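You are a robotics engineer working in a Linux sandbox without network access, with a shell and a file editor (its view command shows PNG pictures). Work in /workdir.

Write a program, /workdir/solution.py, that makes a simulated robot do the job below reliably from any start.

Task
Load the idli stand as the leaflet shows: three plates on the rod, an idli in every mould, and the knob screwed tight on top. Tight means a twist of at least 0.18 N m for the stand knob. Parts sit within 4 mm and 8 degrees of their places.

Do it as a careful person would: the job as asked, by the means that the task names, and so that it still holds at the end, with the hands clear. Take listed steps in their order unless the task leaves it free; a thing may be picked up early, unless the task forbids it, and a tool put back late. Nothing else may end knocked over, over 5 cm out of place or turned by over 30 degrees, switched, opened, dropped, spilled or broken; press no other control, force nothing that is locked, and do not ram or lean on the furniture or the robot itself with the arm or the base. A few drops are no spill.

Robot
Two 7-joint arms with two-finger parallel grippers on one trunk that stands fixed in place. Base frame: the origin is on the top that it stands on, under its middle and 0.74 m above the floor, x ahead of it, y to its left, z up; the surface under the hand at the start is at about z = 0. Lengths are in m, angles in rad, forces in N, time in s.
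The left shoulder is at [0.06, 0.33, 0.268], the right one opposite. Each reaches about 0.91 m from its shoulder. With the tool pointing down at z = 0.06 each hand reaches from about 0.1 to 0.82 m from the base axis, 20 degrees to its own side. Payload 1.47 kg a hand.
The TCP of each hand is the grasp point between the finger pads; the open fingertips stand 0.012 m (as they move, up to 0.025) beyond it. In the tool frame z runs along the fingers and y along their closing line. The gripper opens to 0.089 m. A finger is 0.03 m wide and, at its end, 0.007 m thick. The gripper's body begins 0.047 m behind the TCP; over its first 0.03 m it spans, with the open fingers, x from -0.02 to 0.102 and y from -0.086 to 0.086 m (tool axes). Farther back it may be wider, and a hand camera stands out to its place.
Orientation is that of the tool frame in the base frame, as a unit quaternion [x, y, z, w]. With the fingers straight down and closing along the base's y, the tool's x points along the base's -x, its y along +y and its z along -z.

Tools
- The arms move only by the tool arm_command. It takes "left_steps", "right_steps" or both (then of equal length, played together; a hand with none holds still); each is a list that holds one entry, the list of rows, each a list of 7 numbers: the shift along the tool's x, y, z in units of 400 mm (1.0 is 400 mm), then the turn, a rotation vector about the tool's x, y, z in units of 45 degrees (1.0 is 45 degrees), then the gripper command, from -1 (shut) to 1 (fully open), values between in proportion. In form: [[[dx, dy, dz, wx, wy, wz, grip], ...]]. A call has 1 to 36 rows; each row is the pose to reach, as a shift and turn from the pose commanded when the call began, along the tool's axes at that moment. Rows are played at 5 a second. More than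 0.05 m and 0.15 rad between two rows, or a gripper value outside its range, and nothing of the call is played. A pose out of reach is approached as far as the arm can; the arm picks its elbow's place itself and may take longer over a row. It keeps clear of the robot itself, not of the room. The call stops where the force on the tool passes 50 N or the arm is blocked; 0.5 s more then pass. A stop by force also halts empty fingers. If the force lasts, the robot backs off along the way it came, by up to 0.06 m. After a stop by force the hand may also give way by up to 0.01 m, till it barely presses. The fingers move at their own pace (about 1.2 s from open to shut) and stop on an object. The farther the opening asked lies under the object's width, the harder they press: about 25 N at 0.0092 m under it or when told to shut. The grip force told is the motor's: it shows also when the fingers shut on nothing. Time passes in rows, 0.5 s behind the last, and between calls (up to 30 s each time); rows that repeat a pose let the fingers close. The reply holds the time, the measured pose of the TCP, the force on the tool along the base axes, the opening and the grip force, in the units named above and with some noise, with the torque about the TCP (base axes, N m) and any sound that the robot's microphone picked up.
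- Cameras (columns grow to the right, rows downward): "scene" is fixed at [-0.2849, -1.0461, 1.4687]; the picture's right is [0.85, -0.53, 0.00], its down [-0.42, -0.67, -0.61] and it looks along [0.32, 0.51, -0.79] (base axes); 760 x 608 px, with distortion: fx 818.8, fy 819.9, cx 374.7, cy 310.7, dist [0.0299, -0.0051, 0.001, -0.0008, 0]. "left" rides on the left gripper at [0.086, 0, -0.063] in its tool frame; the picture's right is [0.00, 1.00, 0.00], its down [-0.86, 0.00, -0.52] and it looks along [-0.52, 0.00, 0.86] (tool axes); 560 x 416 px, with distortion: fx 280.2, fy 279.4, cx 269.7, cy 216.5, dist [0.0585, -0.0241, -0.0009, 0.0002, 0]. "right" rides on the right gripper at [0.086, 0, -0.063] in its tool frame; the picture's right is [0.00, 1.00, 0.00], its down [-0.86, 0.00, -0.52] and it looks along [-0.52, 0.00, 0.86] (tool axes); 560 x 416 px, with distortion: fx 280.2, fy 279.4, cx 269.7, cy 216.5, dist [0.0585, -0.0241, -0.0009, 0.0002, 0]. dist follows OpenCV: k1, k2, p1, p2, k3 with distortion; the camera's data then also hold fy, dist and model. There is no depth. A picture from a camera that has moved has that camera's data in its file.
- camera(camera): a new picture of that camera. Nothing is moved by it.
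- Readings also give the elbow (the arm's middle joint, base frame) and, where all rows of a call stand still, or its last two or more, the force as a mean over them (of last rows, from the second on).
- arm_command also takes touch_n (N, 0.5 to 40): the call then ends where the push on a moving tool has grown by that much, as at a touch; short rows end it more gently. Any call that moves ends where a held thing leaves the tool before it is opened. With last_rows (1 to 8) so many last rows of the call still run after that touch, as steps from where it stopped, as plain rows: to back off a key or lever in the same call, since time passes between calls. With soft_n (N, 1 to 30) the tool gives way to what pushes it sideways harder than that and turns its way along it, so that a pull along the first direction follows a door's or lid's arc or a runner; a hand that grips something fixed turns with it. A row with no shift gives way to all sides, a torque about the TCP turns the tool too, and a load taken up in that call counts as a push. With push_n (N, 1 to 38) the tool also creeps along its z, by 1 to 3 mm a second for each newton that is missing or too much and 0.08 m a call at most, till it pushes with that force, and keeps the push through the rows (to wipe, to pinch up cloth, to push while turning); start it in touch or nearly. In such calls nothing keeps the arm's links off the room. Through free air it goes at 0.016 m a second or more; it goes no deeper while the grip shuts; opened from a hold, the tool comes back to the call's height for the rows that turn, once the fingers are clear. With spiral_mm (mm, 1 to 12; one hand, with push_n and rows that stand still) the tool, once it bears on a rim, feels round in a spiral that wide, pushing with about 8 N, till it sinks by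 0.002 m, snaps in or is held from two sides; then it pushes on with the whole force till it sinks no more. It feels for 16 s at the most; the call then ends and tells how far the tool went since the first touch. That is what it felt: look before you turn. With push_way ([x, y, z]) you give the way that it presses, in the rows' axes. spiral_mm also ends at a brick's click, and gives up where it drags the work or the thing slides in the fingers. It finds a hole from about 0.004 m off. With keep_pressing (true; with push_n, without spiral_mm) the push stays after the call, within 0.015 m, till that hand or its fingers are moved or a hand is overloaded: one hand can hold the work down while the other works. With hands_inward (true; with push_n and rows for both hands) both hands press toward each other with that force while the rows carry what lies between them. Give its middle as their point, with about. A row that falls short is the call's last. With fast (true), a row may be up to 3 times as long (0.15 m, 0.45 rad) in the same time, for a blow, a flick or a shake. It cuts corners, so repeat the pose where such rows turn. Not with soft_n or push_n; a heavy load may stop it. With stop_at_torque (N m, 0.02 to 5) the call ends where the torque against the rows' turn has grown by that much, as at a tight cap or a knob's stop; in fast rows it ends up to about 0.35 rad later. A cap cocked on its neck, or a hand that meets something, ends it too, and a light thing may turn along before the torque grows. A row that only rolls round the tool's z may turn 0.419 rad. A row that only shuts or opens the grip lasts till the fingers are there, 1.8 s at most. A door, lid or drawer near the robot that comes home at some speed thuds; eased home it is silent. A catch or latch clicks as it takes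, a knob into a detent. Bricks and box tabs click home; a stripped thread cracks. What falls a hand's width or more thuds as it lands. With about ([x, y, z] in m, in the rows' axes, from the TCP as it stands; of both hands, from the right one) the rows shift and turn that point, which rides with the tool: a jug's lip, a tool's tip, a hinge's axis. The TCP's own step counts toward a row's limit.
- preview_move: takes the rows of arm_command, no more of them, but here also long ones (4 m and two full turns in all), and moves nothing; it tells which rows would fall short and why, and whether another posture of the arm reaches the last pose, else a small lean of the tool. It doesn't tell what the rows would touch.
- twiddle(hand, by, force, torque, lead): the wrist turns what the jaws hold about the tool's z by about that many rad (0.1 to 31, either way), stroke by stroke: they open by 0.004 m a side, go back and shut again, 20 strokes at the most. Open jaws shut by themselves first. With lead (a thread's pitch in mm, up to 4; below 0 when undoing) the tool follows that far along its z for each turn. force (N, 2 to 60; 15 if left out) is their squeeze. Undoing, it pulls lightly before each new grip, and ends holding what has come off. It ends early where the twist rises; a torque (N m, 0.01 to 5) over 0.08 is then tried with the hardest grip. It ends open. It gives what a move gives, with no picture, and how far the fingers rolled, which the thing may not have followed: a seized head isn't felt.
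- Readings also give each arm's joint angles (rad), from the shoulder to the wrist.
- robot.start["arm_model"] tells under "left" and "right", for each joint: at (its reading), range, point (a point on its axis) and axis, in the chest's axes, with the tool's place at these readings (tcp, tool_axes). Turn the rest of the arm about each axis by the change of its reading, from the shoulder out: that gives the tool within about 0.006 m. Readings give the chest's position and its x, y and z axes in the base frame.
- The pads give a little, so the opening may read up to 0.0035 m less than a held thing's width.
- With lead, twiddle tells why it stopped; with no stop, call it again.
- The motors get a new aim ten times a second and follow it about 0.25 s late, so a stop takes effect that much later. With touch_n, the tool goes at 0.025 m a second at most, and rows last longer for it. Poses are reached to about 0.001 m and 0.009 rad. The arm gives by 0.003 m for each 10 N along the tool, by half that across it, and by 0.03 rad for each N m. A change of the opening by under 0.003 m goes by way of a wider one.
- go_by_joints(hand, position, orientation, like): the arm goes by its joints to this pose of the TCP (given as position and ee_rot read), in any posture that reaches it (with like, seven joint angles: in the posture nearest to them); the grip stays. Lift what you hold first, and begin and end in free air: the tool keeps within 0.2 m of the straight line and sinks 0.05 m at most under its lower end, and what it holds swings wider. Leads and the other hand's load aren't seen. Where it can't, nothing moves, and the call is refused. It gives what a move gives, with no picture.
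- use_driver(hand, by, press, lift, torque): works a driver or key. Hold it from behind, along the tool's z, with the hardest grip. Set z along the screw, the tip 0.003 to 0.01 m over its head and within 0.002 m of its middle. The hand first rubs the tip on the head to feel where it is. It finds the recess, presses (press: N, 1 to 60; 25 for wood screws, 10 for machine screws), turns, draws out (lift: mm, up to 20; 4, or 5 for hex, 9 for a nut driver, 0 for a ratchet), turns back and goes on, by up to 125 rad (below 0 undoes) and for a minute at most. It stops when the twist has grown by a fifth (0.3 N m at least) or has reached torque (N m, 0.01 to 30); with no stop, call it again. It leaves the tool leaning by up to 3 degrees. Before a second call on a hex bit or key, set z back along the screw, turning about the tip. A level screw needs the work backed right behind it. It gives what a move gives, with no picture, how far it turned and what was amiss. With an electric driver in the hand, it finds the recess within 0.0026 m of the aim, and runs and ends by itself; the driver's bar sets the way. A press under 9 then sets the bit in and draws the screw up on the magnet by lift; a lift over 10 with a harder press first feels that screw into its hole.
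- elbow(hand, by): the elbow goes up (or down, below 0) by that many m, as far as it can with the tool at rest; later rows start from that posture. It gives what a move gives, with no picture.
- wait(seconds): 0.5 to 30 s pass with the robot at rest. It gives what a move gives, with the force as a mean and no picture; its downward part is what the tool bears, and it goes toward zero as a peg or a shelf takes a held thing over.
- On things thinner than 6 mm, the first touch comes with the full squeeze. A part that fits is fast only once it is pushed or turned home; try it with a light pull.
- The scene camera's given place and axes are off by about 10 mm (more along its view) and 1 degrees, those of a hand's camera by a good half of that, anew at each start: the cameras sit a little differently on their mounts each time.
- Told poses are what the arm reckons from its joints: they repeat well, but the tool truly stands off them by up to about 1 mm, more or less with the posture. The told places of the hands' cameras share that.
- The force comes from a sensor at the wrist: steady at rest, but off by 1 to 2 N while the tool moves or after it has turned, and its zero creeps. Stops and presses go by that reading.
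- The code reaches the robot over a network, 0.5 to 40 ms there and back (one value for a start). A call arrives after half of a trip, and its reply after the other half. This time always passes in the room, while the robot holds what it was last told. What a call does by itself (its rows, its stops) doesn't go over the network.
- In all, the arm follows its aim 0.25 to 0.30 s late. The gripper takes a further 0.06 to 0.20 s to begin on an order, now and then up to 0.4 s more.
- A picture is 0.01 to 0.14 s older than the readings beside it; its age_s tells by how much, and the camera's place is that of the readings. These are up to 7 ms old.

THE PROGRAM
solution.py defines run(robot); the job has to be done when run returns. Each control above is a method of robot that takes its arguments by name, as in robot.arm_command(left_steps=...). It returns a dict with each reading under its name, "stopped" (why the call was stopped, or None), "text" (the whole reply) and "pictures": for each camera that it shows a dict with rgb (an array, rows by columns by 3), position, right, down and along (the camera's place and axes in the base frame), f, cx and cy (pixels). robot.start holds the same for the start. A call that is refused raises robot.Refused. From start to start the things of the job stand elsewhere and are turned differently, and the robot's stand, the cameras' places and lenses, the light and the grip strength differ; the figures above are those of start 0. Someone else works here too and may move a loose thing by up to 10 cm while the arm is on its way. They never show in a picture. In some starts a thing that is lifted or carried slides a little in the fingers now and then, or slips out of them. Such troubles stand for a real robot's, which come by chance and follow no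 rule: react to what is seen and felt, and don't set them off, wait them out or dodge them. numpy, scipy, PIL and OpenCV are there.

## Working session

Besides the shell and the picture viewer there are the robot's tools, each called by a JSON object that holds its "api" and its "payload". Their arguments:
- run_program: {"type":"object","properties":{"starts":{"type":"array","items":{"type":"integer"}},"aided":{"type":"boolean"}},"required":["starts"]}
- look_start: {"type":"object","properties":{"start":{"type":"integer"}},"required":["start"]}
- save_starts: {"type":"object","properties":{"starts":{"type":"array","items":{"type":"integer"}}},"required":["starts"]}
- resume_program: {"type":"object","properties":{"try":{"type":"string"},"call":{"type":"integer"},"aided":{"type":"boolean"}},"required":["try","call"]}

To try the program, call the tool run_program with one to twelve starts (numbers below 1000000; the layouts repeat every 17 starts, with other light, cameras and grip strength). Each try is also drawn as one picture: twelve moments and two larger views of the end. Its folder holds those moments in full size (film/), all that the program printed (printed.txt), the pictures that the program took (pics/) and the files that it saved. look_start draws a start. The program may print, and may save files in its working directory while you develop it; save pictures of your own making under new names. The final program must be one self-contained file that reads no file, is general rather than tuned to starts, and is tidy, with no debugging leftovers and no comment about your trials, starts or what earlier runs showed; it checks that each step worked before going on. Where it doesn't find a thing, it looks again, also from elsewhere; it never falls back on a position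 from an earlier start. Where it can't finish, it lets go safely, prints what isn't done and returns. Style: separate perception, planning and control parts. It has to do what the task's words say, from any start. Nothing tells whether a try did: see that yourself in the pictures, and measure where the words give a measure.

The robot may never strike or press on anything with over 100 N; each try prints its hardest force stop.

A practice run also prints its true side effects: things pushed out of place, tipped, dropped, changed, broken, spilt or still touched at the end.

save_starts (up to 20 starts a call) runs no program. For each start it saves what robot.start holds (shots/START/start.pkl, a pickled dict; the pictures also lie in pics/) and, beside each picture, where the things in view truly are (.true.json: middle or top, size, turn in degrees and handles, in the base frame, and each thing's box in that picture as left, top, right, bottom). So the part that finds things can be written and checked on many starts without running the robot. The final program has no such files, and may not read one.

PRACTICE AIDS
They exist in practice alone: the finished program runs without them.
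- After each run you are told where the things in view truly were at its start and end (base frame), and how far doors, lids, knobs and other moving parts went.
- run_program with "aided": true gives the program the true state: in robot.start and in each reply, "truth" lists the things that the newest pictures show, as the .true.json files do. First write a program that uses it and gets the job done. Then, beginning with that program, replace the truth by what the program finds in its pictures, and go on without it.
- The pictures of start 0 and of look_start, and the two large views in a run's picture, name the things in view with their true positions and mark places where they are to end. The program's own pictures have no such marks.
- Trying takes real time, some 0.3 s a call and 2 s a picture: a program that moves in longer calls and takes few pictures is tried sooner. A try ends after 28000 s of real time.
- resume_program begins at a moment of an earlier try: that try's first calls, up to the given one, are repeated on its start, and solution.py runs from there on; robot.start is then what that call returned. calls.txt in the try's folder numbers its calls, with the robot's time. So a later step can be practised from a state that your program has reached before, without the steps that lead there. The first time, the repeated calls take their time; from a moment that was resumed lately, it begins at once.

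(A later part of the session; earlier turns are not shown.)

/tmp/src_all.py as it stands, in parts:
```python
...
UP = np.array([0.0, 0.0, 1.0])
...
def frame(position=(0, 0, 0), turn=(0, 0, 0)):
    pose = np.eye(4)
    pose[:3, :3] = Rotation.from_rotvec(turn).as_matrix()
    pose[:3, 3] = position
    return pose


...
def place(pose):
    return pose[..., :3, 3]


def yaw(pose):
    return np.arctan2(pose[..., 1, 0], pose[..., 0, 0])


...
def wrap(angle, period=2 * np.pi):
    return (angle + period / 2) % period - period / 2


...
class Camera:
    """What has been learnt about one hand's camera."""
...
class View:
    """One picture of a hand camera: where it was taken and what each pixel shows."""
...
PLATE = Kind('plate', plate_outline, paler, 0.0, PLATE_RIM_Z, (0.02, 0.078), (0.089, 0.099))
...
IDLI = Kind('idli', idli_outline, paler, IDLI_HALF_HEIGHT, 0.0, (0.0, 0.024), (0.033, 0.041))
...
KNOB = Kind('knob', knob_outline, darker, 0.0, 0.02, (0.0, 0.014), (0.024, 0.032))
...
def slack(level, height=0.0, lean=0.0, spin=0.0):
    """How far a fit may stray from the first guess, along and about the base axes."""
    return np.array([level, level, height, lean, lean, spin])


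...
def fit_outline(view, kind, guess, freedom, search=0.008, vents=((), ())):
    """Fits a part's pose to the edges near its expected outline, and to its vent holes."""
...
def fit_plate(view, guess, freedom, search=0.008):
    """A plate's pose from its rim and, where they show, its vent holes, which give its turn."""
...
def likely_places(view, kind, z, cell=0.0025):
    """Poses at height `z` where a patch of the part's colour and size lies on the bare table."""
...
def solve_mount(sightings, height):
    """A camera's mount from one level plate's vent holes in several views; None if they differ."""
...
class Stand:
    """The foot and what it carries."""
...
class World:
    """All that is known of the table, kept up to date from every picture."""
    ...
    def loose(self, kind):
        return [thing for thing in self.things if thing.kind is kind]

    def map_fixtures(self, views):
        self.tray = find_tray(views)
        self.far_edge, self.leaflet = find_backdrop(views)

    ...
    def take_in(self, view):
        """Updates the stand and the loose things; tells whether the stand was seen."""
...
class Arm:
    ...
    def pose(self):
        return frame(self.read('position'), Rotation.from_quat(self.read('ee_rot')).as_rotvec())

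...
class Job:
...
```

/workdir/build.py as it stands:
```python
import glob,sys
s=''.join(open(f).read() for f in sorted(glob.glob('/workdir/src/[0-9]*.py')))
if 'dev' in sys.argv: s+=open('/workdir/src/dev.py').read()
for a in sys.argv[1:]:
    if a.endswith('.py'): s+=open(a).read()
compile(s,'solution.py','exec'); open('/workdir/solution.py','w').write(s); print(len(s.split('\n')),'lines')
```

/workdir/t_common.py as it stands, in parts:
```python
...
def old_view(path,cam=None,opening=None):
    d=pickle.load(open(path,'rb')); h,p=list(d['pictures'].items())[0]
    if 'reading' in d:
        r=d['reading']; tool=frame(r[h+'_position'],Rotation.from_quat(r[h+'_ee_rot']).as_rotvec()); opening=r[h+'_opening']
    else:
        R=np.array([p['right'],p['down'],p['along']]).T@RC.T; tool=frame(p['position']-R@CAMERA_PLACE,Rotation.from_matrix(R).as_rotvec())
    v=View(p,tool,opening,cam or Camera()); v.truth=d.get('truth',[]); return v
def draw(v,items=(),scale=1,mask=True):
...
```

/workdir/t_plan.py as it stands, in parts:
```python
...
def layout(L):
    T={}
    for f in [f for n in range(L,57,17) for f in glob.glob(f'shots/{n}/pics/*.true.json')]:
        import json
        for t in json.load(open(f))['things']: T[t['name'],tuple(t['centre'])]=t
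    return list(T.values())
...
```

```bash
cd /workdir && cat > src/dev.py <<'EOF'


# ---- development harness -------------------------------------------------------------------
import pickle as _pk, sys as _sys, time as _tm, traceback as _tb
class _Spy:
    def __init__(s, robot):
        s._r, s.start, s.Refused, s.ev, s.job, s.cpu = robot, robot.start, robot.Refused, [], None, _tm.process_time()
    def state(s):
        j = s.job
        if j is None: return {}
        st, w = j.stand, j.world
        return dict(stand=None if st is None else (st.pose.copy(), list(st.turns), set(st.filled), st.has_knob, st.doubt),
                    things=[(t.kind.name, t.pose.copy(), t.doubt) for t in w.things], tray=w.tray, leaflet=w.leaflet, far=w.far_edge,
                    loads={a.side: (a.load.kind.name, a.load.hold.copy()) for a in j.arms if a.load},
                    cams={a.side: copy.copy(a.camera).__dict__ for a in j.arms}, readings={a.side: {k: v for k, v in a.reply.items() if k.startswith(a.side)} for a in j.arms})
    def note(s, fn, **kw):
        f, stack = _sys._getframe(2), []
        while f: stack.append(f.f_code.co_name); f = f.f_back
        stack = stack[:stack.index('run')][::-1] if 'run' in stack else []
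        e = dict(fn=fn, stack=stack, state=s.state(), cpu=_tm.process_time() - s.cpu, **kw); s.ev.append(e); return e
    def __getattr__(s, name):
        def call(**kw):
            e = s.note(name, kw=kw)
            try: r = getattr(s._r, name)(**kw)
            except s._r.Refused as x: e['refused'] = str(x); raise
            e['reply'] = {k: v for k, v in r.items() if k != 'pictures'}
            e['pics'] = {c: {k: v for k, v in p.items() if k != 'rgb'} for c, p in (r.get('pictures') or {}).items()}
            if len(s.ev) % 100 == 0: s.save()
            s.cpu = _tm.process_time()
            return r
        return call
    def save(s): _pk.dump(s.ev, open('events.pkl', 'wb'))
class _Stop(BaseException): pass
MOST_SETBACKS = 4
def run(robot):
    global print
    import builtins
    spy = _Spy(robot); count = [0]
    def print(*a):
        t = ' '.join(map(str, a)); spy.note('print', text=t); builtins.print(len([e for e in spy.ev if e['fn'] != 'print']), t[:160]); count[0] += 1
        if count[0] > MOST_SETBACKS: raise _Stop
    try:
        spy.job = Job(spy)
        if count[0] == 0: spy.job.clear_hands = (lambda f: lambda: None if count[0] > MOST_SETBACKS or _sys.exc_info()[0] else f())(spy.job.clear_hands)
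        spy.job.run()
    except _Stop: pass
    except Exception: builtins.print(_tb.format_exc()[-900:])
    finally: spy.save()
EOF
ls runs | tail -3; ls runs/013_start58 runs/013_start58/pics; head -c 600 runs/013_start58/calls.txt
cat > t5.py <<'EOF'
from t_common import *
for n in (58,60,62,63,65,67):
    t0=time.time(); cams={'left':Camera(),'right':Camera()}; w=World(); views=[]; T={}
    for h in ('right','left'):
        for k in range(3):
            v=old_view(f'runs/013_start{n}/s_{h}{k}.pkl',cams[h]); views.append(v); w.take_in(v)
            for t in v.truth: T[t['name'],tuple(np.round(t['centre'],2))]=t
    t1=time.time(); w.map_fixtures(views); t2=time.time()
    tr=[t for t in T.values() if t['name']=='steel tray'][0]; lf=[t for t in T.values() if 'leaflet' in t['name']][0]
    Lf=frame(np.array(lf['centre'])*[1,1,0],UP*np.radians(lf['yaw']+90))@frame([-.0965,0,0])
    print(n,f'{t1-t0:.1f}s {t2-t1:.1f}s',[len(w.loose(k)) for k in (PLATE,IDLI,KNOB)],w.stand is not None,'far',round(w.far_edge,3),
      'tray',None if w.tray is None else (np.round((place(w.tray)-tr['centre'])[:2]*1e3),round(wrap(np.degrees(yaw(w.tray))-tr['yaw'],90),1)),
      'leaf',None if w.leaflet is None else (np.round((place(w.leaflet)-place(Lf))[:2]*1e3),round(np.degrees(yaw(w.leaflet)-yaw(Lf)),1)))
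EOF
python3 t5.py
```

```text
013_start63
013_start65
013_start67
runs/013_start58:
calls.txt
film
film.png
pics
printed.txt
s_left0.pkl
s_left1.pkl
s_left2.pkl
s_right0.pkl
s_right1.pkl
s_right2.pkl
solution.py
start.pkl

runs/013_start58/pics:
000_left.json
000_left.png
000_right.json
000_right.png
000_scene.json
000_scene.png
005_left.json
005_left.png
008_left.json
008_left.png
012_left.json
012_left.png
015_right.json
015_right.png
019_right.json
019_right.png
022_right.json
022_right.png
1 2.6 s go_by_joints
2 6.2 s go_by_joints
3 7.2 s wait
4 7.2 s camera
5 9.2 s go_by_joints
6 10.2 s wait
7 10.3 s camera
8 12.2 s go_by_joints
9 13.3 s wait
10 13.3 s camera
11 16.1 s go_by_joints
12 17.1 s wait
13 17.1 s camera
14 19.8 s go_by_joints
15 20.8 s wait
16 20.9 s camera
17 22.7 s go_by_joints
18 23.7 s wait
19 23.7 s camera
20 27.4 s go_by_jointsTraceback (most recent call last):
  File "/workdir/t5.py", line 9, in <module>
    tr=[t for t in T.values() if t['name']=='steel tray'][0]; lf=[t for t in T.values() if 'leaflet' in t['name']][0]
       ~~~~~~~~~~~~~~~~~~~~~~~~~~~~~~~~~~~~~~~~~~~~~~~~~~^^^
IndexError: list index out of range
```

```bash
cd /workdir && sed -i 's/^from t_common import \*/from t_plan import */; s/^    t1=time.time(); w.map/    T={k:t for k,t in enumerate(layout(n%17))}; t1=time.time(); w.map/' t5.py && python3 t5.py
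```

```text
Traceback (most recent call last):
  File "/workdir/t5.py", line 9, in <module>
    tr=[t for t in T.values() if t['name']=='steel tray'][0]; lf=[t for t in T.values() if 'leaflet' in t['name']][0]
       ~~~~~~~~~~~~~~~~~~~~~~~~~~~~~~~~~~~~~~~~~~~~~~~~~~^^^
IndexError: list index out of range
```

```bash
cd /workdir && python3 - <<'EOF'
from t_plan import *
from collections import Counter
for L in range(17):
    c=Counter((t['name'],tuple(np.round(t['size'],2))) for t in layout(L) if t['name'] not in ('frozen idli','idli plate','stand knob','idli stand foot','idli stand leaflet'))
    print(L,dict(c))
EOF
```

```text
0 {('steel tray', (np.float64(0.25), np.float64(0.25), np.float64(0.01))): 1}
1 {('steel tray', (np.float64(0.25), np.float64(0.25), np.float64(0.01))): 1}
2 {('steel tray', (np.float64(0.25), np.float64(0.25), np.float64(0.01))): 1}
3 {('steel tray', (np.float64(0.25), np.float64(0.25), np.float64(0.01))): 1}
4 {('steel tray', (np.float64(0.25), np.float64(0.25), np.float64(0.01))): 1}
5 {('steel tray', (np.float64(0.25), np.float64(0.25), np.float64(0.01))): 1}
6 {('steel tray', (np.float64(0.25), np.float64(0.25), np.float64(0.01))): 1}
7 {}
8 {('steel tray', (np.float64(0.25), np.float64(0.25), np.float64(0.01))): 1}
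9 {('steel tray', (np.float64(0.25), np.float64(0.25), np.float64(0.01))): 1}
10 {('steel tray', (np.float64(0.25), np.float64(0.25), np.float64(0.01))): 1}
11 {('steel tray', (np.float64(0.25), np.float64(0.25), np.float64(0.01))): 1}
12 {('steel tray', (np.float64(0.25), np.float64(0.25), np.float64(0.01))): 1}
13 {('steel tray', (np.float64(0.25), np.float64(0.25), np.float64(0.01))): 1}
14 {('steel tray', (np.float64(0.25), np.float64(0.25), np.float64(0.01))): 2}
15 {('steel tray', (np.float64(0.25), np.float64(0.25), np.float64(0.01))): 1}
16 {('steel tray', (np.float64(0.25), np.float64(0.25), np.float64(0.01))): 1}
```

```bash
cd /workdir && sed -i "s/tr=\[t for t in T.values() if t\['name'\]=='steel tray'\]\[0\]/tr=([t for t in T.values() if t['name']=='steel tray']+[dict(centre=[0,0,0],yaw=0)])[0]/" t5.py && python3 t5.py
```

```text
58 4.0s 1.1s [3, 9, 1] True far 0.79 tray (array([ 366., -495.]), np.float64(0.0)) leaf (array([ 7., -1.]), np.float64(-1.0))
60 3.6s 1.0s [3, 9, 1] True far 0.785 tray (array([-0.,  0.]), np.float64(0.0)) leaf (array([5., 3.]), np.float64(0.0))
62 3.5s 0.9s [3, 9, 1] True far 0.78 tray (array([-4.,  2.]), np.float64(0.0)) leaf (array([5., 0.]), np.float64(0.0))
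63 3.4s 1.0s [3, 9, 1] True far 0.785 tray (array([ -1., -11.]), np.float64(0.0)) leaf (array([ 8., -6.]), np.float64(2.0))
65 3.4s 0.8s [3, 8, 1] True far 0.76 tray (array([-0.,  5.]), np.float64(-0.2)) leaf (array([ 85., -62.]), np.float64(26.0))
67 3.3s 0.9s [3, 9, 1] True far 0.785 tray (array([-3., -3.]), np.float64(0.0)) leaf (array([5., 0.]), np.float64(0.0))
```

```bash
cd /workdir && python3 - <<'EOF'
from t_plan import *
import json
for n in (14,31,48):
    T={}
    for f in glob.glob(f'shots/{n}/pics/*.true.json'):
        for t in json.load(open(f))['things']: T[t['name'],tuple(t['centre'])]=t
    print(n,[(t['name'],t['centre'],t['yaw']) for t in T.values() if 'tray' in t['name'] or 'leaflet' in t['name'] or 'foot' in t['name']])
cams={'left':Camera(),'right':Camera()}; V=[old_view(f'runs/013_start65/s_{h}{k}.pkl',cams[h]) for h in ('right','left') for k in range(3)]
print({(t['name'],tuple(t['centre']),t['yaw']) for v in V for t in v.truth if 'tray' in t['name'] or 'leaflet' in t['name'] or 'foot' in t['name']})
print([[(t['centre'][:2],t['yaw']) for t in layout(L) if 'leaflet' in t['name']] for L in range(17)])
cv2.imwrite('v/a.png',np.vstack([np.hstack([draw(v) for v in V[k:k+3]]) for k in (0,3)])[...,::-1])
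EOF
```

```text
14 [('idli stand foot', [0.233, -0.053, 0.072], 95.0), ('idli stand leaflet', [0.612, -0.268, 0.133], -90.0), ('steel tray', [0.334, -0.328, 0.005], -85.0)]
31 [('idli stand foot', [0.233, -0.054, 0.072], 94.0), ('steel tray', [0.333, -0.329, 0.005], -85.0), ('idli stand leaflet', [0.612, -0.268, 0.133], -90.0)]
48 [('idli stand foot', [0.233, -0.053, 0.072], 95.0), ('steel tray', [0.334, -0.328, 0.005], -85.0), ('idli stand leaflet', [0.612, -0.268, 0.133], -90.0)]
{('idli stand foot', (0.233, -0.054, 0.072), 94.0), ('idli stand leaflet', (0.612, -0.268, 0.133), -90.0)}
[[([0.603, -0.165], -92.0)], [([0.674, -0.254], -91.0), ([0.674, -0.253], -91.0)], [([0.616, -0.101], -89.0)], [([0.662, -0.05], -90.0)], [([0.662, 0.044], -88.0), ([0.662, 0.045], -88.0)], [([0.659, -0.162], -93.0), ([0.66, -0.162], -93.0)], [([0.673, -0.182], -90.0)], [([0.669, -0.352], -89.0)], [([0.655, -0.16], -94.0)], [([0.667, -0.163], -90.0)], [([0.67, -0.187], -88.0)], [([0.662, 0.05], -90.0)], [([0.663, -0.266], -88.0)], [([0.648, -0.12], -97.0)], [([0.612, -0.268], -90.0)], [([0.654, -0.061], -89.0), ([0.654, -0.06], -89.0)], [([0.662, -0.15], -90.0)]]
```

View /workdir/v/a.png

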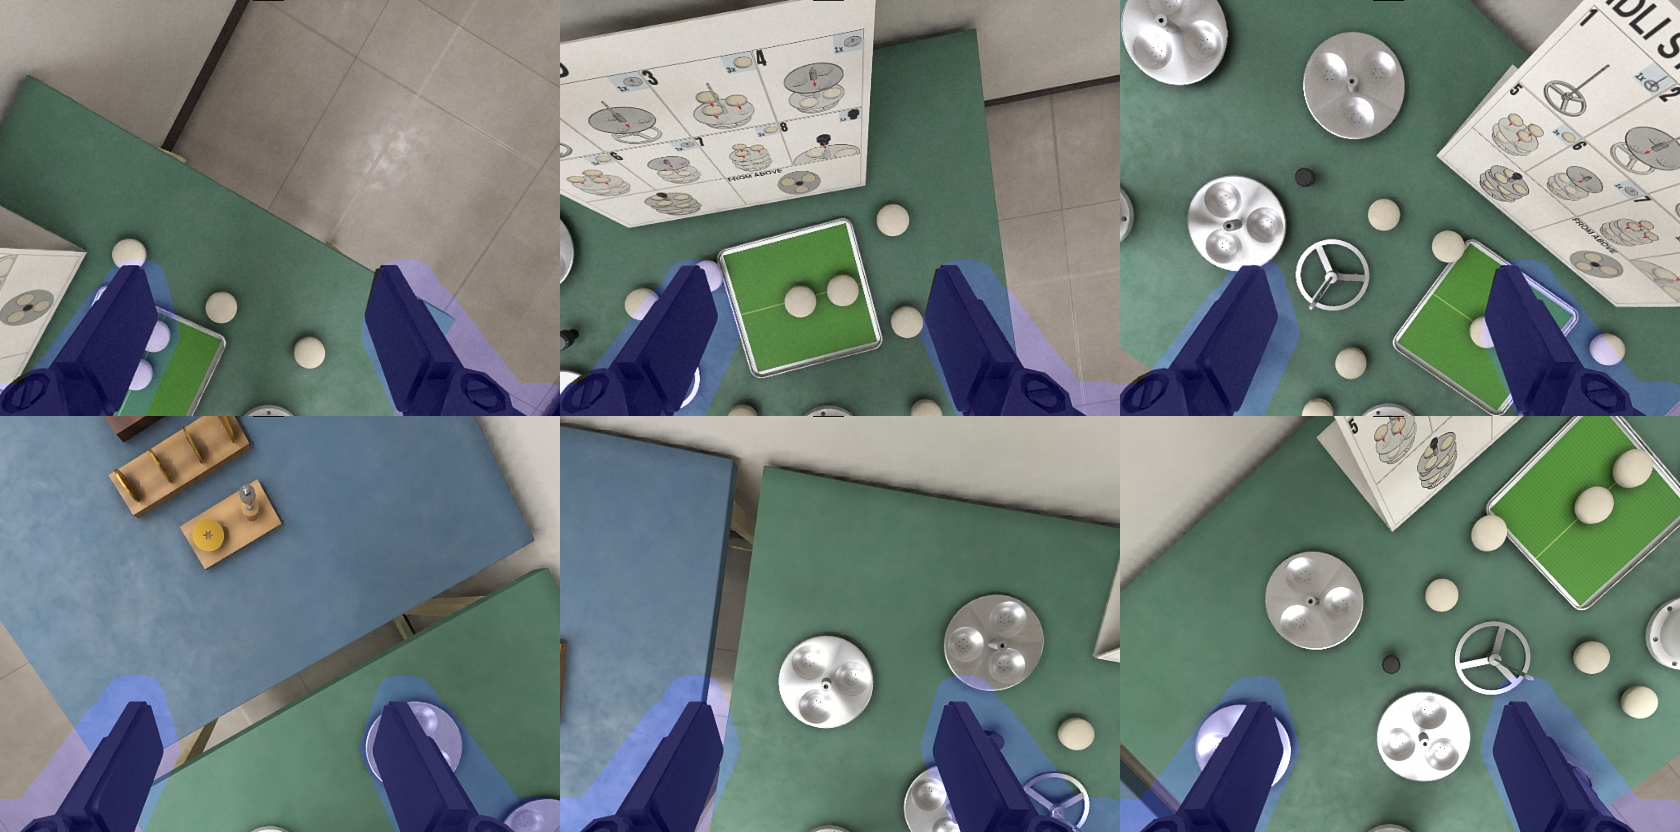

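```bash
cd /workdir && python3 build.py dev && python3 -m pyflakes solution.py 2>&1 | head
```

```text
1861 lines
python3.13: No module named pyflakes
```

{"api": "run_program", "payload": {"starts": [105,108], "aided": true}}

```text
start 105: the program ran to its end; ended at 824 s after 511 calls; force stops 0; side effects: none; picture: runs/014_start105/film.png
truly, at the start (base frame, m): idli stand foot middle [0.336, 0.055, 0.072], turned 29.0 degrees; idli plate middle [0.281, 0.284, 0.019], turned -83.0 degrees; frozen idli middle [0.161, 0.142, 0.013], turned -171.0 degrees; frozen idli middle [0.382, -0.394, 0.013], turned 119.0 degrees; frozen idli middle [0.269, -0.249, 0.017], turned -30.0 degrees; idli plate middle [0.526, 0.289, 0.019], turned -38.0 degrees; frozen idli middle [0.273, -0.096, 0.017], turned -137.0 degrees; frozen idli middle [0.421, -0.231, 0.017], turned 45.0 degrees; frozen idli middle [0.518, -0.353, 0.013], turned -43.0 degrees; idli plate middle [0.308, 0.568, 0.019], turned -35.0 degrees; frozen idli middle [0.435, -0.09, 0.017], turned 15.0 degrees; frozen idli middle [0.518, -0.212, 0.014], turned -89.0 degrees; frozen idli middle [0.263, -0.397, 0.013], turned 176.0 degrees; stand knob middle [0.512, 0.047, 0.015], turned -7.0 degrees; steel tray middle [0.37, -0.184, 0.005], turned -89.0 degrees; idli stand leaflet middle [0.662, -0.05, 0.133], turned -90.0 degrees
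truly, at the end (base frame, m): idli plate middle [0.337, 0.056, 0.077], turned -31.0 degrees; frozen idli middle [0.361, 0.016, 0.036], turned -156.0 degrees; idli plate middle [0.336, 0.057, 0.039], turned -90.0 degrees; frozen idli middle [0.384, 0.055, 0.074], turned -76.0 degrees; idli plate middle [0.337, 0.056, 0.115], turned -90.0 degrees; frozen idli middle [0.36, 0.016, 0.112], turned 45.0 degrees; frozen idli middle [0.288, 0.056, 0.112], turned -57.0 degrees; frozen idli middle [0.361, 0.097, 0.112], turned -109.0 degrees; stand knob middle [0.512, 0.047, 0.015], turned -7.0 degrees; idli stand leaflet middle [0.662, -0.05, 0.133], turned -90.0 degrees; steel tray middle [0.371, -0.184, 0.005], turned -89.0 degrees
28 finding the parts: the views of the left camera on the plate do not agree
55 finding the parts: the views of the left camera on the plate do not agree
82 finding the parts: the views of the left camera on the plate do not agree
464 putting the knob on: no knob is found where it was seen before
511 putting the knob on: no knob is found where it was seen before
511 Not done: putting the knob on, tightening the knob.

start 108: the program ran to its end; ended at 547 s after 284 calls; force stops 0; side effects: none; picture: runs/014_start108/film.png
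truly, at the start (base frame, m): idli stand foot middle [0.223, -0.008, 0.072], turned 9.0 degrees; idli plate middle [0.291, 0.179, 0.019], turned -88.0 degrees; frozen idli middle [0.337, -0.136, 0.013], turned -92.0 degrees; frozen idli middle [0.181, -0.399, 0.013], turned 162.0 degrees; frozen idli middle [0.342, -0.453, 0.013], turned 61.0 degrees; idli plate middle [0.526, 0.18, 0.019], turned -68.0 degrees; frozen idli middle [0.368, -0.212, 0.017], turned -90.0 degrees; frozen idli middle [0.368, -0.32, 0.017], turned -13.0 degrees; frozen idli middle [0.42, -0.027, 0.013], turned 145.0 degrees; idli plate middle [0.37, 0.484, 0.019], turned -90.0 degrees; frozen idli middle [0.446, -0.212, 0.017], turned -90.0 degrees; frozen idli middle [0.47, -0.293, 0.017], turned 44.0 degrees; frozen idli middle [0.162, -0.216, 0.013], turned 147.0 degrees; stand knob middle [0.486, -0.105, 0.015], turned -26.0 degrees; steel tray middle [0.368, -0.29, 0.005], turned -90.0 degrees; idli stand leaflet middle [0.673, -0.182, 0.133], turned -90.0 degrees
truly, at the end (base frame, m): idli stand foot middle [0.224, -0.01, 0.072], turned 9.0 degrees; idli plate middle [0.224, -0.01, 0.039], turned -111.0 degrees; frozen idli middle [0.261, 0.021, 0.036], turned 73.0 degrees; frozen idli middle [0.181, -0.399, 0.013], turned 162.0 degrees; idli plate middle [0.529, 0.266, 0.019], turned -63.0 degrees; frozen idli middle [0.368, -0.212, 0.017], turned -90.0 degrees; idli plate middle [0.224, -0.01, 0.077], turned -171.0 degrees; frozen idli middle [0.446, -0.212, 0.017], turned -90.0 degrees; frozen idli middle [0.268, -0.026, 0.074], turned 90.0 degrees; frozen idli middle [0.162, -0.216, 0.013], turned 147.0 degrees; stand knob middle [0.486, -0.105, 0.015], turned -26.0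 degrees; steel tray middle [0.368, -0.29, 0.005], turned -90.0 degrees
28 finding the parts: the views of the left camera on the plate do not agree
68 plate 1: the plate has slipped out of the left hand
214 idli 1 of plate 2: the left arm fell short of its pose
267 idli 3 of plate 2: the left arm fell short of its pose
284 idli 3 of plate 2: the left arm fell short of its pose
284 Not done: idli 3 of plate 2, plate 3, idli 1 of plate 3, idli 2 of plate 3, idli 3 of plate 3, putting the knob on, tightening the knob.
```

```bash
cd /workdir && cat > an.py <<'EOF'
"""python3 an.py RUN [first last]: list calls.  from an import *: R=Run('014_start105'); R.view(n), R.calls[n], R.truth(n,name)"""
from t_common import *
from PIL import Image
NAMES={'plate':'idli plate','idli':'frozen idli','knob':'stand knob','foot':'idli stand foot'}
class Run:
    def __init__(s,name):
        s.dir=sorted(glob.glob(f'/workdir/runs/*{name}'))[-1]; s.ev=pickle.load(open(s.dir+'/events.pkl','rb'))
        s.calls={}; s.prints={}; n=0
        for e in s.ev:
            if e['fn']=='print': s.prints.setdefault(n,[]).append(e['text'])
            else: n+=1; s.calls[n]=e; e['n']=n
        s.N=n; files=sorted((f for f in glob.glob(s.dir+'/pics/*.png') if not os.path.basename(f).startswith('000')),key=lambda f:int(os.path.basename(f).split('_')[0]))
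        s.cams=[k for k,e in s.calls.items() if e['fn']=='camera']; s.file=dict(zip(s.cams,files))
    def side(s,n):
        kw=s.calls[n]['kw']
        return kw.get('hand') or kw.get('camera') or ('left' if 'left_steps' in kw else 'right' if 'right_steps' in kw else s.side(n-1))
    def tool(s,n,after=True):
        e=s.calls[n]; h=s.side(n); r=e['reply'] if after and h+'_position' in e.get('reply',{}) else e['state']['readings'][h]
        return frame(r[h+'_position'],Rotation.from_quat(r[h+'_ee_rot']).as_rotvec())
    def view(s,n,mount=None):
        e=s.calls[n]; h=s.side(n); p=dict(e['pics'][h],rgb=np.array(Image.open(s.file[n]).convert('RGB')))
        cam=Camera(**{k:v for k,v in e['state']['cams'][h].items() if k in Camera.__dataclass_fields__})
        if mount is not None: cam.mount=mount
        v=View(p,s.tool(n),e['state']['readings'][h][h+'_opening'],cam); v.truth=e['reply'].get('truth',[]); return v
    def after(s,n): return s.ev[min([i for i,e in enumerate(s.ev) if e.get('n')==n][0]+1,len(s.ev)-1)]['state']
    def stand(s,n):
        p,t,f,k,d=s.calls[n]['state']['stand']; st=Stand(p.copy(),d); st.turns,st.filled,st.has_knob=list(t),set(f),k; return st
    def truth(s,n,kind,near=None):
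        T=[t for t in s.calls[n].get('reply',{}).get('truth',[]) if t['name']==NAMES[kind]]
        if near is None: return T
        return min(T,key=lambda t:np.linalg.norm(np.array(t['centre'])-near)) if T else None
    def line(s,n,joints=False):
        e=s.calls[n]; h=s.side(n); r=e.get('reply',{}); st=[x for x in e['stack'] if x not in ('attempt','_play','follow','call','picture','glide','<genexpr>','__enter__','__exit__')]
        o=f"{n} {h[0].upper()} {'/'.join(st[-2:])}"
        if e['fn']=='camera': return o+' PIC'
        if 'refused' in e: return o+' REFUSED '+e['refused']
        T=s.tool(n); f=lambda a,k=1,d=0:','.join(f'{x*k:.{d}f}' for x in a)
        o+=f" t{r['time_s']:.0f} p{f(place(T),1e3,1)} h{np.degrees(np.arctan2(T[0,1],-T[1,1])):.0f}/{np.degrees(np.arcsin(-T[2,0])):.0f} o{r[h+'_opening']*1e3:.1f} F{f(r[h+'_contact_force'])} Mz{r[h+'_moment'][2]:.2f}"
        if joints: o+=' q'+f(r[h+'_joint angles'],1,2)
        if r.get('stopped'): o+=' STOP '+('touch' if 'force on the tool changed' in r['stopped'] else r['stopped'][-110:])
        return o
    def show(s,a,b,joints=False):
        for n in range(a,min(b,s.N)+1):
            print(s.line(n,joints))
            for t in s.prints.get(n,[]): print('   >>',t[:150])
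def sheet(ims,cols=3,name='v/a.png'):
    ims=list(ims); ims+=[ims[0]*0]*(-len(ims)%cols); cv2.imwrite(name,np.vstack([np.hstack(ims[k:k+cols]) for k in range(0,len(ims),cols)])[...,::-1])
if __name__=='__main__':
    R=Run(sys.argv[1]); R.show(int(sys.argv[2]),int(sys.argv[3]),len(sys.argv)>4)
EOF
python3 an.py 014_start108 1 30 j; ls runs/014_start108/pics | wc -l
```

```text
1 R get_bearings/rise_to t1 p436.1,-271.4,354.8 h180/0 o88.8 F-0,0,-0 Mz0.01 q1.58,-0.78,-0.93,1.96,-0.60,1.69,-2.40
2 R get_bearings/unfold t4 p268.6,-694.4,399.5 h-60/-26 o88.8 F-1,-1,0 Mz0.06 q-1.06,-0.54,0.01,2.21,0.01,1.01,-0.01
3 L get_bearings/rise_to t6 p456.6,74.5,354.8 h-180/-0 o88.8 F0,-0,-0 Mz0.00 q0.49,-0.02,0.08,1.70,0.00,1.46,-2.57
4 L get_bearings/unfold t9 p268.7,694.5,400.2 h60/-26 o88.8 F3,-3,0 Mz0.38 q-1.05,-0.54,0.00,2.21,0.00,1.02,-0.00
5 R survey/travel t13 p481.4,-330.4,400.8 h-0/-26 o88.8 F-1,-1,0 Mz0.02 q-0.50,-0.58,0.36,2.20,0.30,1.06,-0.23
6 R survey/look PIC
7 R survey/travel t16 p324.0,-29.4,399.7 h49/-17 o88.8 F-1,-0,0 Mz-0.02 q-0.06,-0.65,0.61,2.08,0.46,1.34,-0.39
8 R survey/look PIC
9 R survey/travel t21 p339.2,-617.8,399.2 h-46/-17 o88.8 F-1,-0,-0 Mz0.03 q-0.89,-0.49,0.06,2.11,0.05,1.22,-0.04
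10 R survey/look PIC
11 R park/travel t23 p268.8,-693.4,401.2 h-60/-26 o88.8 F-1,-1,0 Mz0.07 q-1.00,-0.54,-0.03,2.21,-0.03,1.02,0.03
12 L survey/travel t26 p479.5,328.9,400.1 h0/-26 o88.8 F4,-3,-0 Mz0.30 q-0.50,-0.58,0.36,2.20,0.29,1.06,-0.23
13 L survey/look PIC
14 L survey/travel t29 p323.1,30.4,399.8 h-49/-17 o88.8 F4,-3,-0 Mz0.05 q-0.05,-0.66,0.60,2.09,0.47,1.33,-0.40
15 L survey/look PIC
16 L survey/travel t34 p337.7,617.3,400.6 h46/-17 o88.8 F4,-4,0 Mz0.32 q-0.87,-0.49,0.05,2.11,0.03,1.22,-0.02
17 L survey/look PIC
18 L calibrate/travel t40 p553.6,323.5,105.8 h-111/-24 o88.8 F2,-1,-1 Mz-0.11 q-0.23,0.38,0.10,1.92,0.38,1.09,-2.28
19 L calibrate/travel t42 p565.6,218.7,106.1 h-150/-26 o88.8 F1,-0,-1 Mz-0.03 q-0.08,0.59,0.24,1.59,0.14,1.34,-2.54
20 L get_bearings/calibrate PIC
21 L calibrate/travel t45 p528.7,173.1,163.1 h-75/-0 o88.8 F3,-3,0 Mz0.07 q0.22,0.15,0.10,2.05,-0.01,0.94,-0.97
22 L get_bearings/calibrate PIC
23 L calibrate/travel t48 p473.8,208.1,106.2 h-15/-26 o88.8 F4,-3,-0 Mz0.21 q0.09,-0.08,0.21,2.74,0.01,0.02,0.02
24 L get_bearings/calibrate PIC
25 L calibrate/travel t50 p560.3,215.5,207.5 h30/-0 o88.8 F4,-4,0 Mz0.09 q-0.05,0.17,0.29,1.90,-0.06,1.08,0.79
26 L get_bearings/calibrate PIC
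27 L calibrate/travel t54 p507.4,209.3,161.6 h135/0 o88.8 F2,-2,0 Mz0.03 q0.09,0.06,0.18,2.18,-0.01,0.91,2.62
28 L get_bearings/calibrate PIC
   >> finding the parts: the views of the left camera on the plate do not agree
29 R get_bearings/unfold t55 p269.1,-694.3,399.5 h-60/-26 o88.8 F-1,-0,0 Mz0.05 q-1.06,-0.54,0.01,2.21,0.00,1.02,-0.00
30 L get_bearings/rise_to t56 p507.1,209.5,355.3 h135/0 o88.8 F2,-2,0 Mz0.03 q0.08,-0.05,0.17,1.74,0.01,1.46,2.61
184
```

```bash
cd /workdir && cat > t6.py <<'EOF'
from an import *
ims=[]
for name in sys.argv[1:]:
  R=Run(name); groups=[]
  for n in R.cams:
    if R.calls[n]['stack'][-2]=='calibrate':
        if groups and n-groups[-1][-1]<5: groups[-1].append(n)
        else: groups.append([n])
  for g in groups:
    S=[]; o=''
    for n in g:
        v=R.view(n); tgt=place(v.pose)+v.pose[:3,2]*0.25
        c=[p for k,p,d in R.calls[n]['state']['things'] if k=='plate']+([R.stand(n).top] if R.stand(n).turns else [])
        if n==g[0]: plate=min(c,key=lambda p:np.linalg.norm((place(p)-tgt)[:2]))
        f=fit_plate(v,plate,slack(.02,.01,.03),.035); o+=f' [{f.in_view:.2f} {f.match:.2f} {len(f.vents[0])} a{R.calls[n]["pics"][R.side(n)]["age_s"]:.2f}]'
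        ims.append(draw(v,[(PLATE,f)]))
        if len(f.vents[0])>=9: S.append((v,f))
    m=solve_mount(S,plate[2,3]); print(name,g[0],o,None if m is None else m*1e3)
sheet(ims[:6])
EOF
python3 t6.py 014_start105 014_start108
```

```text
014_start105 20  [0.95 0.36 0 a0.05] [1.00 0.60 6 a0.02] [0.96 0.34 0 a0.05] [1.00 1.00 12 a0.04] [1.00 1.00 18 a0.04] None
014_start105 47  [0.95 1.00 18 a0.03] [1.00 0.65 6 a0.05] [0.98 0.31 0 a0.04] [1.00 1.00 12 a0.03] [1.00 1.00 18 a0.05] None
014_start105 74  [0.97 1.00 18 a0.03] [1.00 0.78 6 a0.04] [0.99 0.32 0 a0.05] [1.00 1.00 10 a0.02] [1.00 1.00 18 a0.04] None
014_start105 101  [0.95 1.00 18 a0.03] [1.00 0.61 6 a0.05] [0.96 1.00 18 a0.05] [1.00 1.00 11 a0.03] [1.00 1.00 18 a0.04] [-2.3  -2.57  8.43  2.1   4.98 -1.7 ]
014_start105 142  [1.00 0.97 18 a0.05] [1.00 1.00 18 a0.05] [1.00 0.98 18 a0.03] [1.00 0.52 0 a0.03] [1.00 0.98 18 a0.02] [-2.29  6.85  5.81 -2.98 -1.84  2.39]
014_start108 20  [1.00 0.09 0 a0.03] [1.00 0.07 0 a0.04] [0.93 0.08 0 a0.03] [1.00 0.16 0 a0.03] [1.00 0.07 0 a0.03] None
014_start108 47  [0.98 1.00 18 a0.02] [1.00 1.00 18 a0.04] [1.00 1.00 18 a0.03] [1.00 1.00 18 a0.03] [1.00 1.00 18 a0.04] [  2.36  -1.9   -2.81 -11.18   8.93  -0.2 ]
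014_start108 111  [1.00 0.99 18 a0.04] [1.00 1.00 18 a0.03] [1.00 0.99 18 a0.02] [1.00 0.99 18 a0.04] [1.00 1.00 18 a0.03] [-1.6   2.48  0.09 -3.43  4.47  2.89]
```

View /workdir/v/a.png

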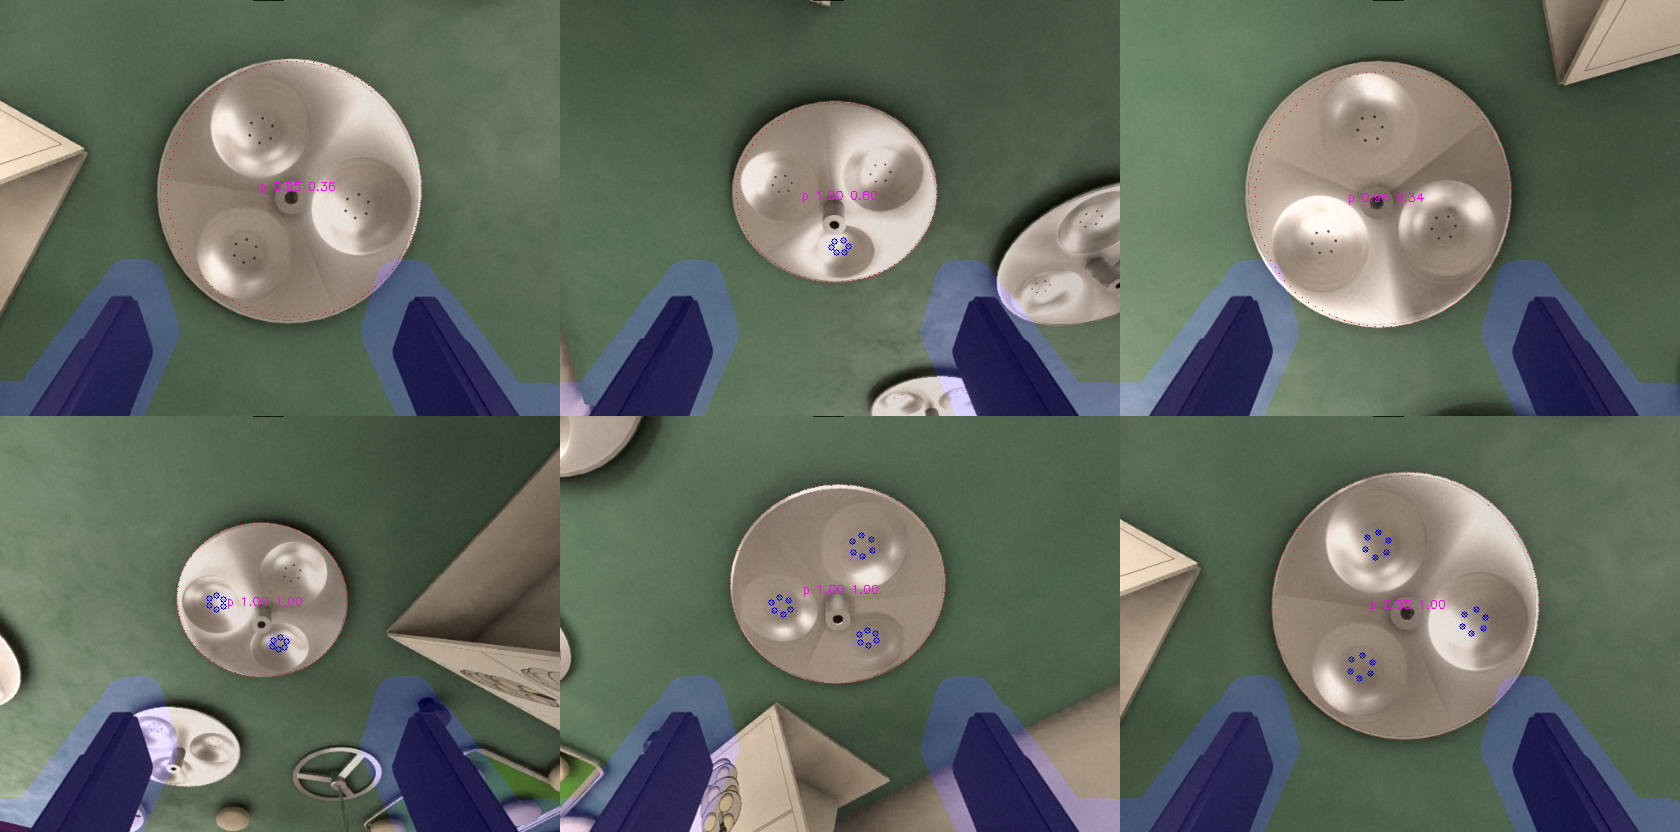

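```bash
cd /workdir && python3 an.py 014_start108 61 70; python3 an.py 014_start108 211 216 j;  python3 an.py 014_start108 264 268 j; python3 an.py 014_start108 282 284 j; python3 an.py 014_start105 430 440; python3 - <<'EOF'
from an import *
R=Run('014_start108'); print(R.calls[68]['reply']['text'][:300]); print(R.calls[214]['reply']['text'][:400])
R=Run('014_start105'); ims=[]
for n in [n for n in R.cams if 431<n<445][:3]:
    v=R.view(n); t=R.truth(n,'knob')[0]; g=frame(np.array(t['centre'])*[1,1,0]); f=fit_outline(v,KNOB,g,slack(.02)); print(n,len(likely_places(v,KNOB,0)),f.in_view,f.match); ims.append(draw(v,[(KNOB,f)])); ims.append(np.uint8(np.stack([v.dark,v.bare,v.pale],-1)*255))
sheet(ims[::2]+ims[1::2])
EOF
```

```text
61 L survey/look PIC
62 L fetch/travel t123 p529.4,327.6,116.2 h-112/-29 o39.7 F2,-1,-1 Mz-0.15
63 L fetch/travel t124 p536.1,270.3,116.9 h-135/-31 o39.7 F1,-0,-1 Mz-0.09
64 L fetch/look PIC
65 L take/travel t126 p534.1,269.8,117.6 h-135/-31 o39.7 F2,-0,-2 Mz-0.09
66 L take/lower t130 p534.2,269.5,42.8 h-135/-31 o39.7 F-0,0,0 Mz0.01
67 L take/set_fingers t131 p534.1,269.3,42.7 h-135/-31 o17.3 F0,-0,0 Mz0.00
68 L take/rise_to t132 p534.0,270.3,82.9 h-135/-31 o6.7 F0,0,0 Mz0.01
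   >> plate 1: the plate has slipped out of the left hand
69 L empty_hand/set_fingers t133 p534.0,270.2,82.8 h-135/-31 o16.7 F0,-0,0 Mz-0.01
70 L empty_hand/rise_to t134 p534.2,270.5,100.0 h-135/-31 o16.7 F-0,0,-0 Mz0.00
211 L seat_plate/rise_to t390 p231.8,-10.1,194.8 h174/-31 o40.5 F-0,-0,-1 Mz-0.01 q1.08,0.03,-0.20,2.11,0.38,1.41,-2.51
212 L inspect/travel t392 p273.9,-11.0,156.3 h180/-26 o88.8 F0,0,-0 Mz0.01 q1.05,0.10,-0.22,2.14,0.36,1.25,-2.49
213 L seat_plate/inspect PIC
214 L fetch/travel t394 p178.4,-198.5,102.2 h167/-3 o69.9 F-1,-0,1 Mz0.00 q1.42,0.40,-0.09,1.90,0.10,0.87,-2.10
   >> idli 1 of plate 2: the left arm fell short of its pose
215 L survey/travel t399 p489.6,211.9,291.0 h-39/-21 o88.8 F4,-4,-0 Mz0.14 q0.74,-0.41,-0.49,2.33,-0.05,0.83,-0.39
216 L survey/travel t401 p482.3,330.9,398.7 h-0/-26 o88.8 F4,-4,0 Mz0.39 q0.41,-0.56,-0.31,2.20,-0.24,1.03,0.18
264 R inspect/travel t488 p189.4,26.4,193.6 h-45/-26 o88.8 F0,0,0 Mz-0.02 q-0.22,-0.92,1.38,2.20,0.47,1.34,1.63
265 R seat_idli/inspect PIC
266 R park/travel t494 p271.6,-694.6,399.0 h-60/-26 o88.8 F-0,-0,0 Mz0.01 q-1.18,-0.53,0.10,2.20,0.07,1.02,-0.06
267 L fetch/travel t501 p191.1,-206.1,101.2 h-72/-1 o69.9 F3,-4,1 Mz0.07 q0.58,0.59,0.86,1.85,-0.55,0.94,0.44
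   >> idli 3 of plate 2: the left arm fell short of its pose
268 L survey/travel t506 p482.3,329.3,399.7 h-0/-26 o88.8 F4,-4,0 Mz0.39 q-0.47,-0.57,0.35,2.19,0.27,1.05,-0.22
282 R recover/inspect PIC
283 R park/travel t539 p270.7,-694.3,400.5 h-60/-26 o88.8 F0,0,0 Mz-0.01 q-1.20,-0.54,0.11,2.20,0.09,1.02,-0.07
284 L fetch/travel t546 p191.7,-206.4,99.6 h-72/-0 o69.9 F3,-4,1 Mz0.09 q0.61,0.58,0.83,1.85,-0.53,0.93,0.42
   >> idli 3 of plate 2: the left arm fell short of its pose
   >> Not done: idli 3 of plate 2, plate 3, idli 1 of plate 3, idli 2 of plate 3, idli 3 of plate 3, putting the knob on, tightening the knob.
430 R seat_idli/rise_to t734 p287.4,57.1,195.3 h-0/0 o65.6 F0,-0,0 Mz0.00
431 R inspect/travel t736 p283.8,58.2,231.4 h0/-26 o89.0 F0,0,0 Mz-0.01
432 R seat_idli/inspect PIC
433 R fetch/travel t738 p511.3,47.4,110.8 h-45/-0 o55.7 F0,0,0 Mz0.01
434 R fetch/look PIC
435 R fetch/rise_to t740 p511.2,47.4,260.0 h-45/-0 o55.7 F0,-0,-0 Mz0.01
436 R fetch/look PIC
437 R fetch/travel t742 p512.1,47.2,110.9 h-45/0 o55.7 F0,0,0 Mz0.01
438 R fetch/look PIC
439 R fetch/rise_to t744 p511.8,47.2,260.3 h-45/0 o55.7 F0,0,-0 Mz0.01
440 R fetch/look PIC
time_s: 132.2
left_position: [0.534, 0.2703, 0.0829]
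left_ee_rot: [-0.37, 0.891, -0.101, -0.245]
left_contact_force: [0.0, 0.1, 0.0]
left_moment: [-0.01, -0.01, 0.01]
left_opening: 0.0067
left_gripper_force: 1.5
left_joint angles: [0.581, 0.66, -0.761, 1.752, 0.738, 1.459, -2.827]
left_elbow: [0.254
time_s: 394.5
left_position: [0.1784, -0.1985, 0.1022]
left_ee_rot: [0.116, 0.993, 0.002, -0.022]
left_contact_force: [-0.6, -0.4, 0.6]
left_moment: [0.08, -0.12, 0.0]
left_opening: 0.0699
left_gripper_force: 0.1
left_joint angles: [1.415, 0.396, -0.086, 1.895, 0.096, 0.869, -2.1]
left_elbow: [0.0891, 0.1708, 0.518]
left hand out of reach, approached as far as the arm can: row 7 (row 7: the arm wo
432 1 0.46875 1.0
434 1 1.0 0.953125
436 3 1.0 1.0
```

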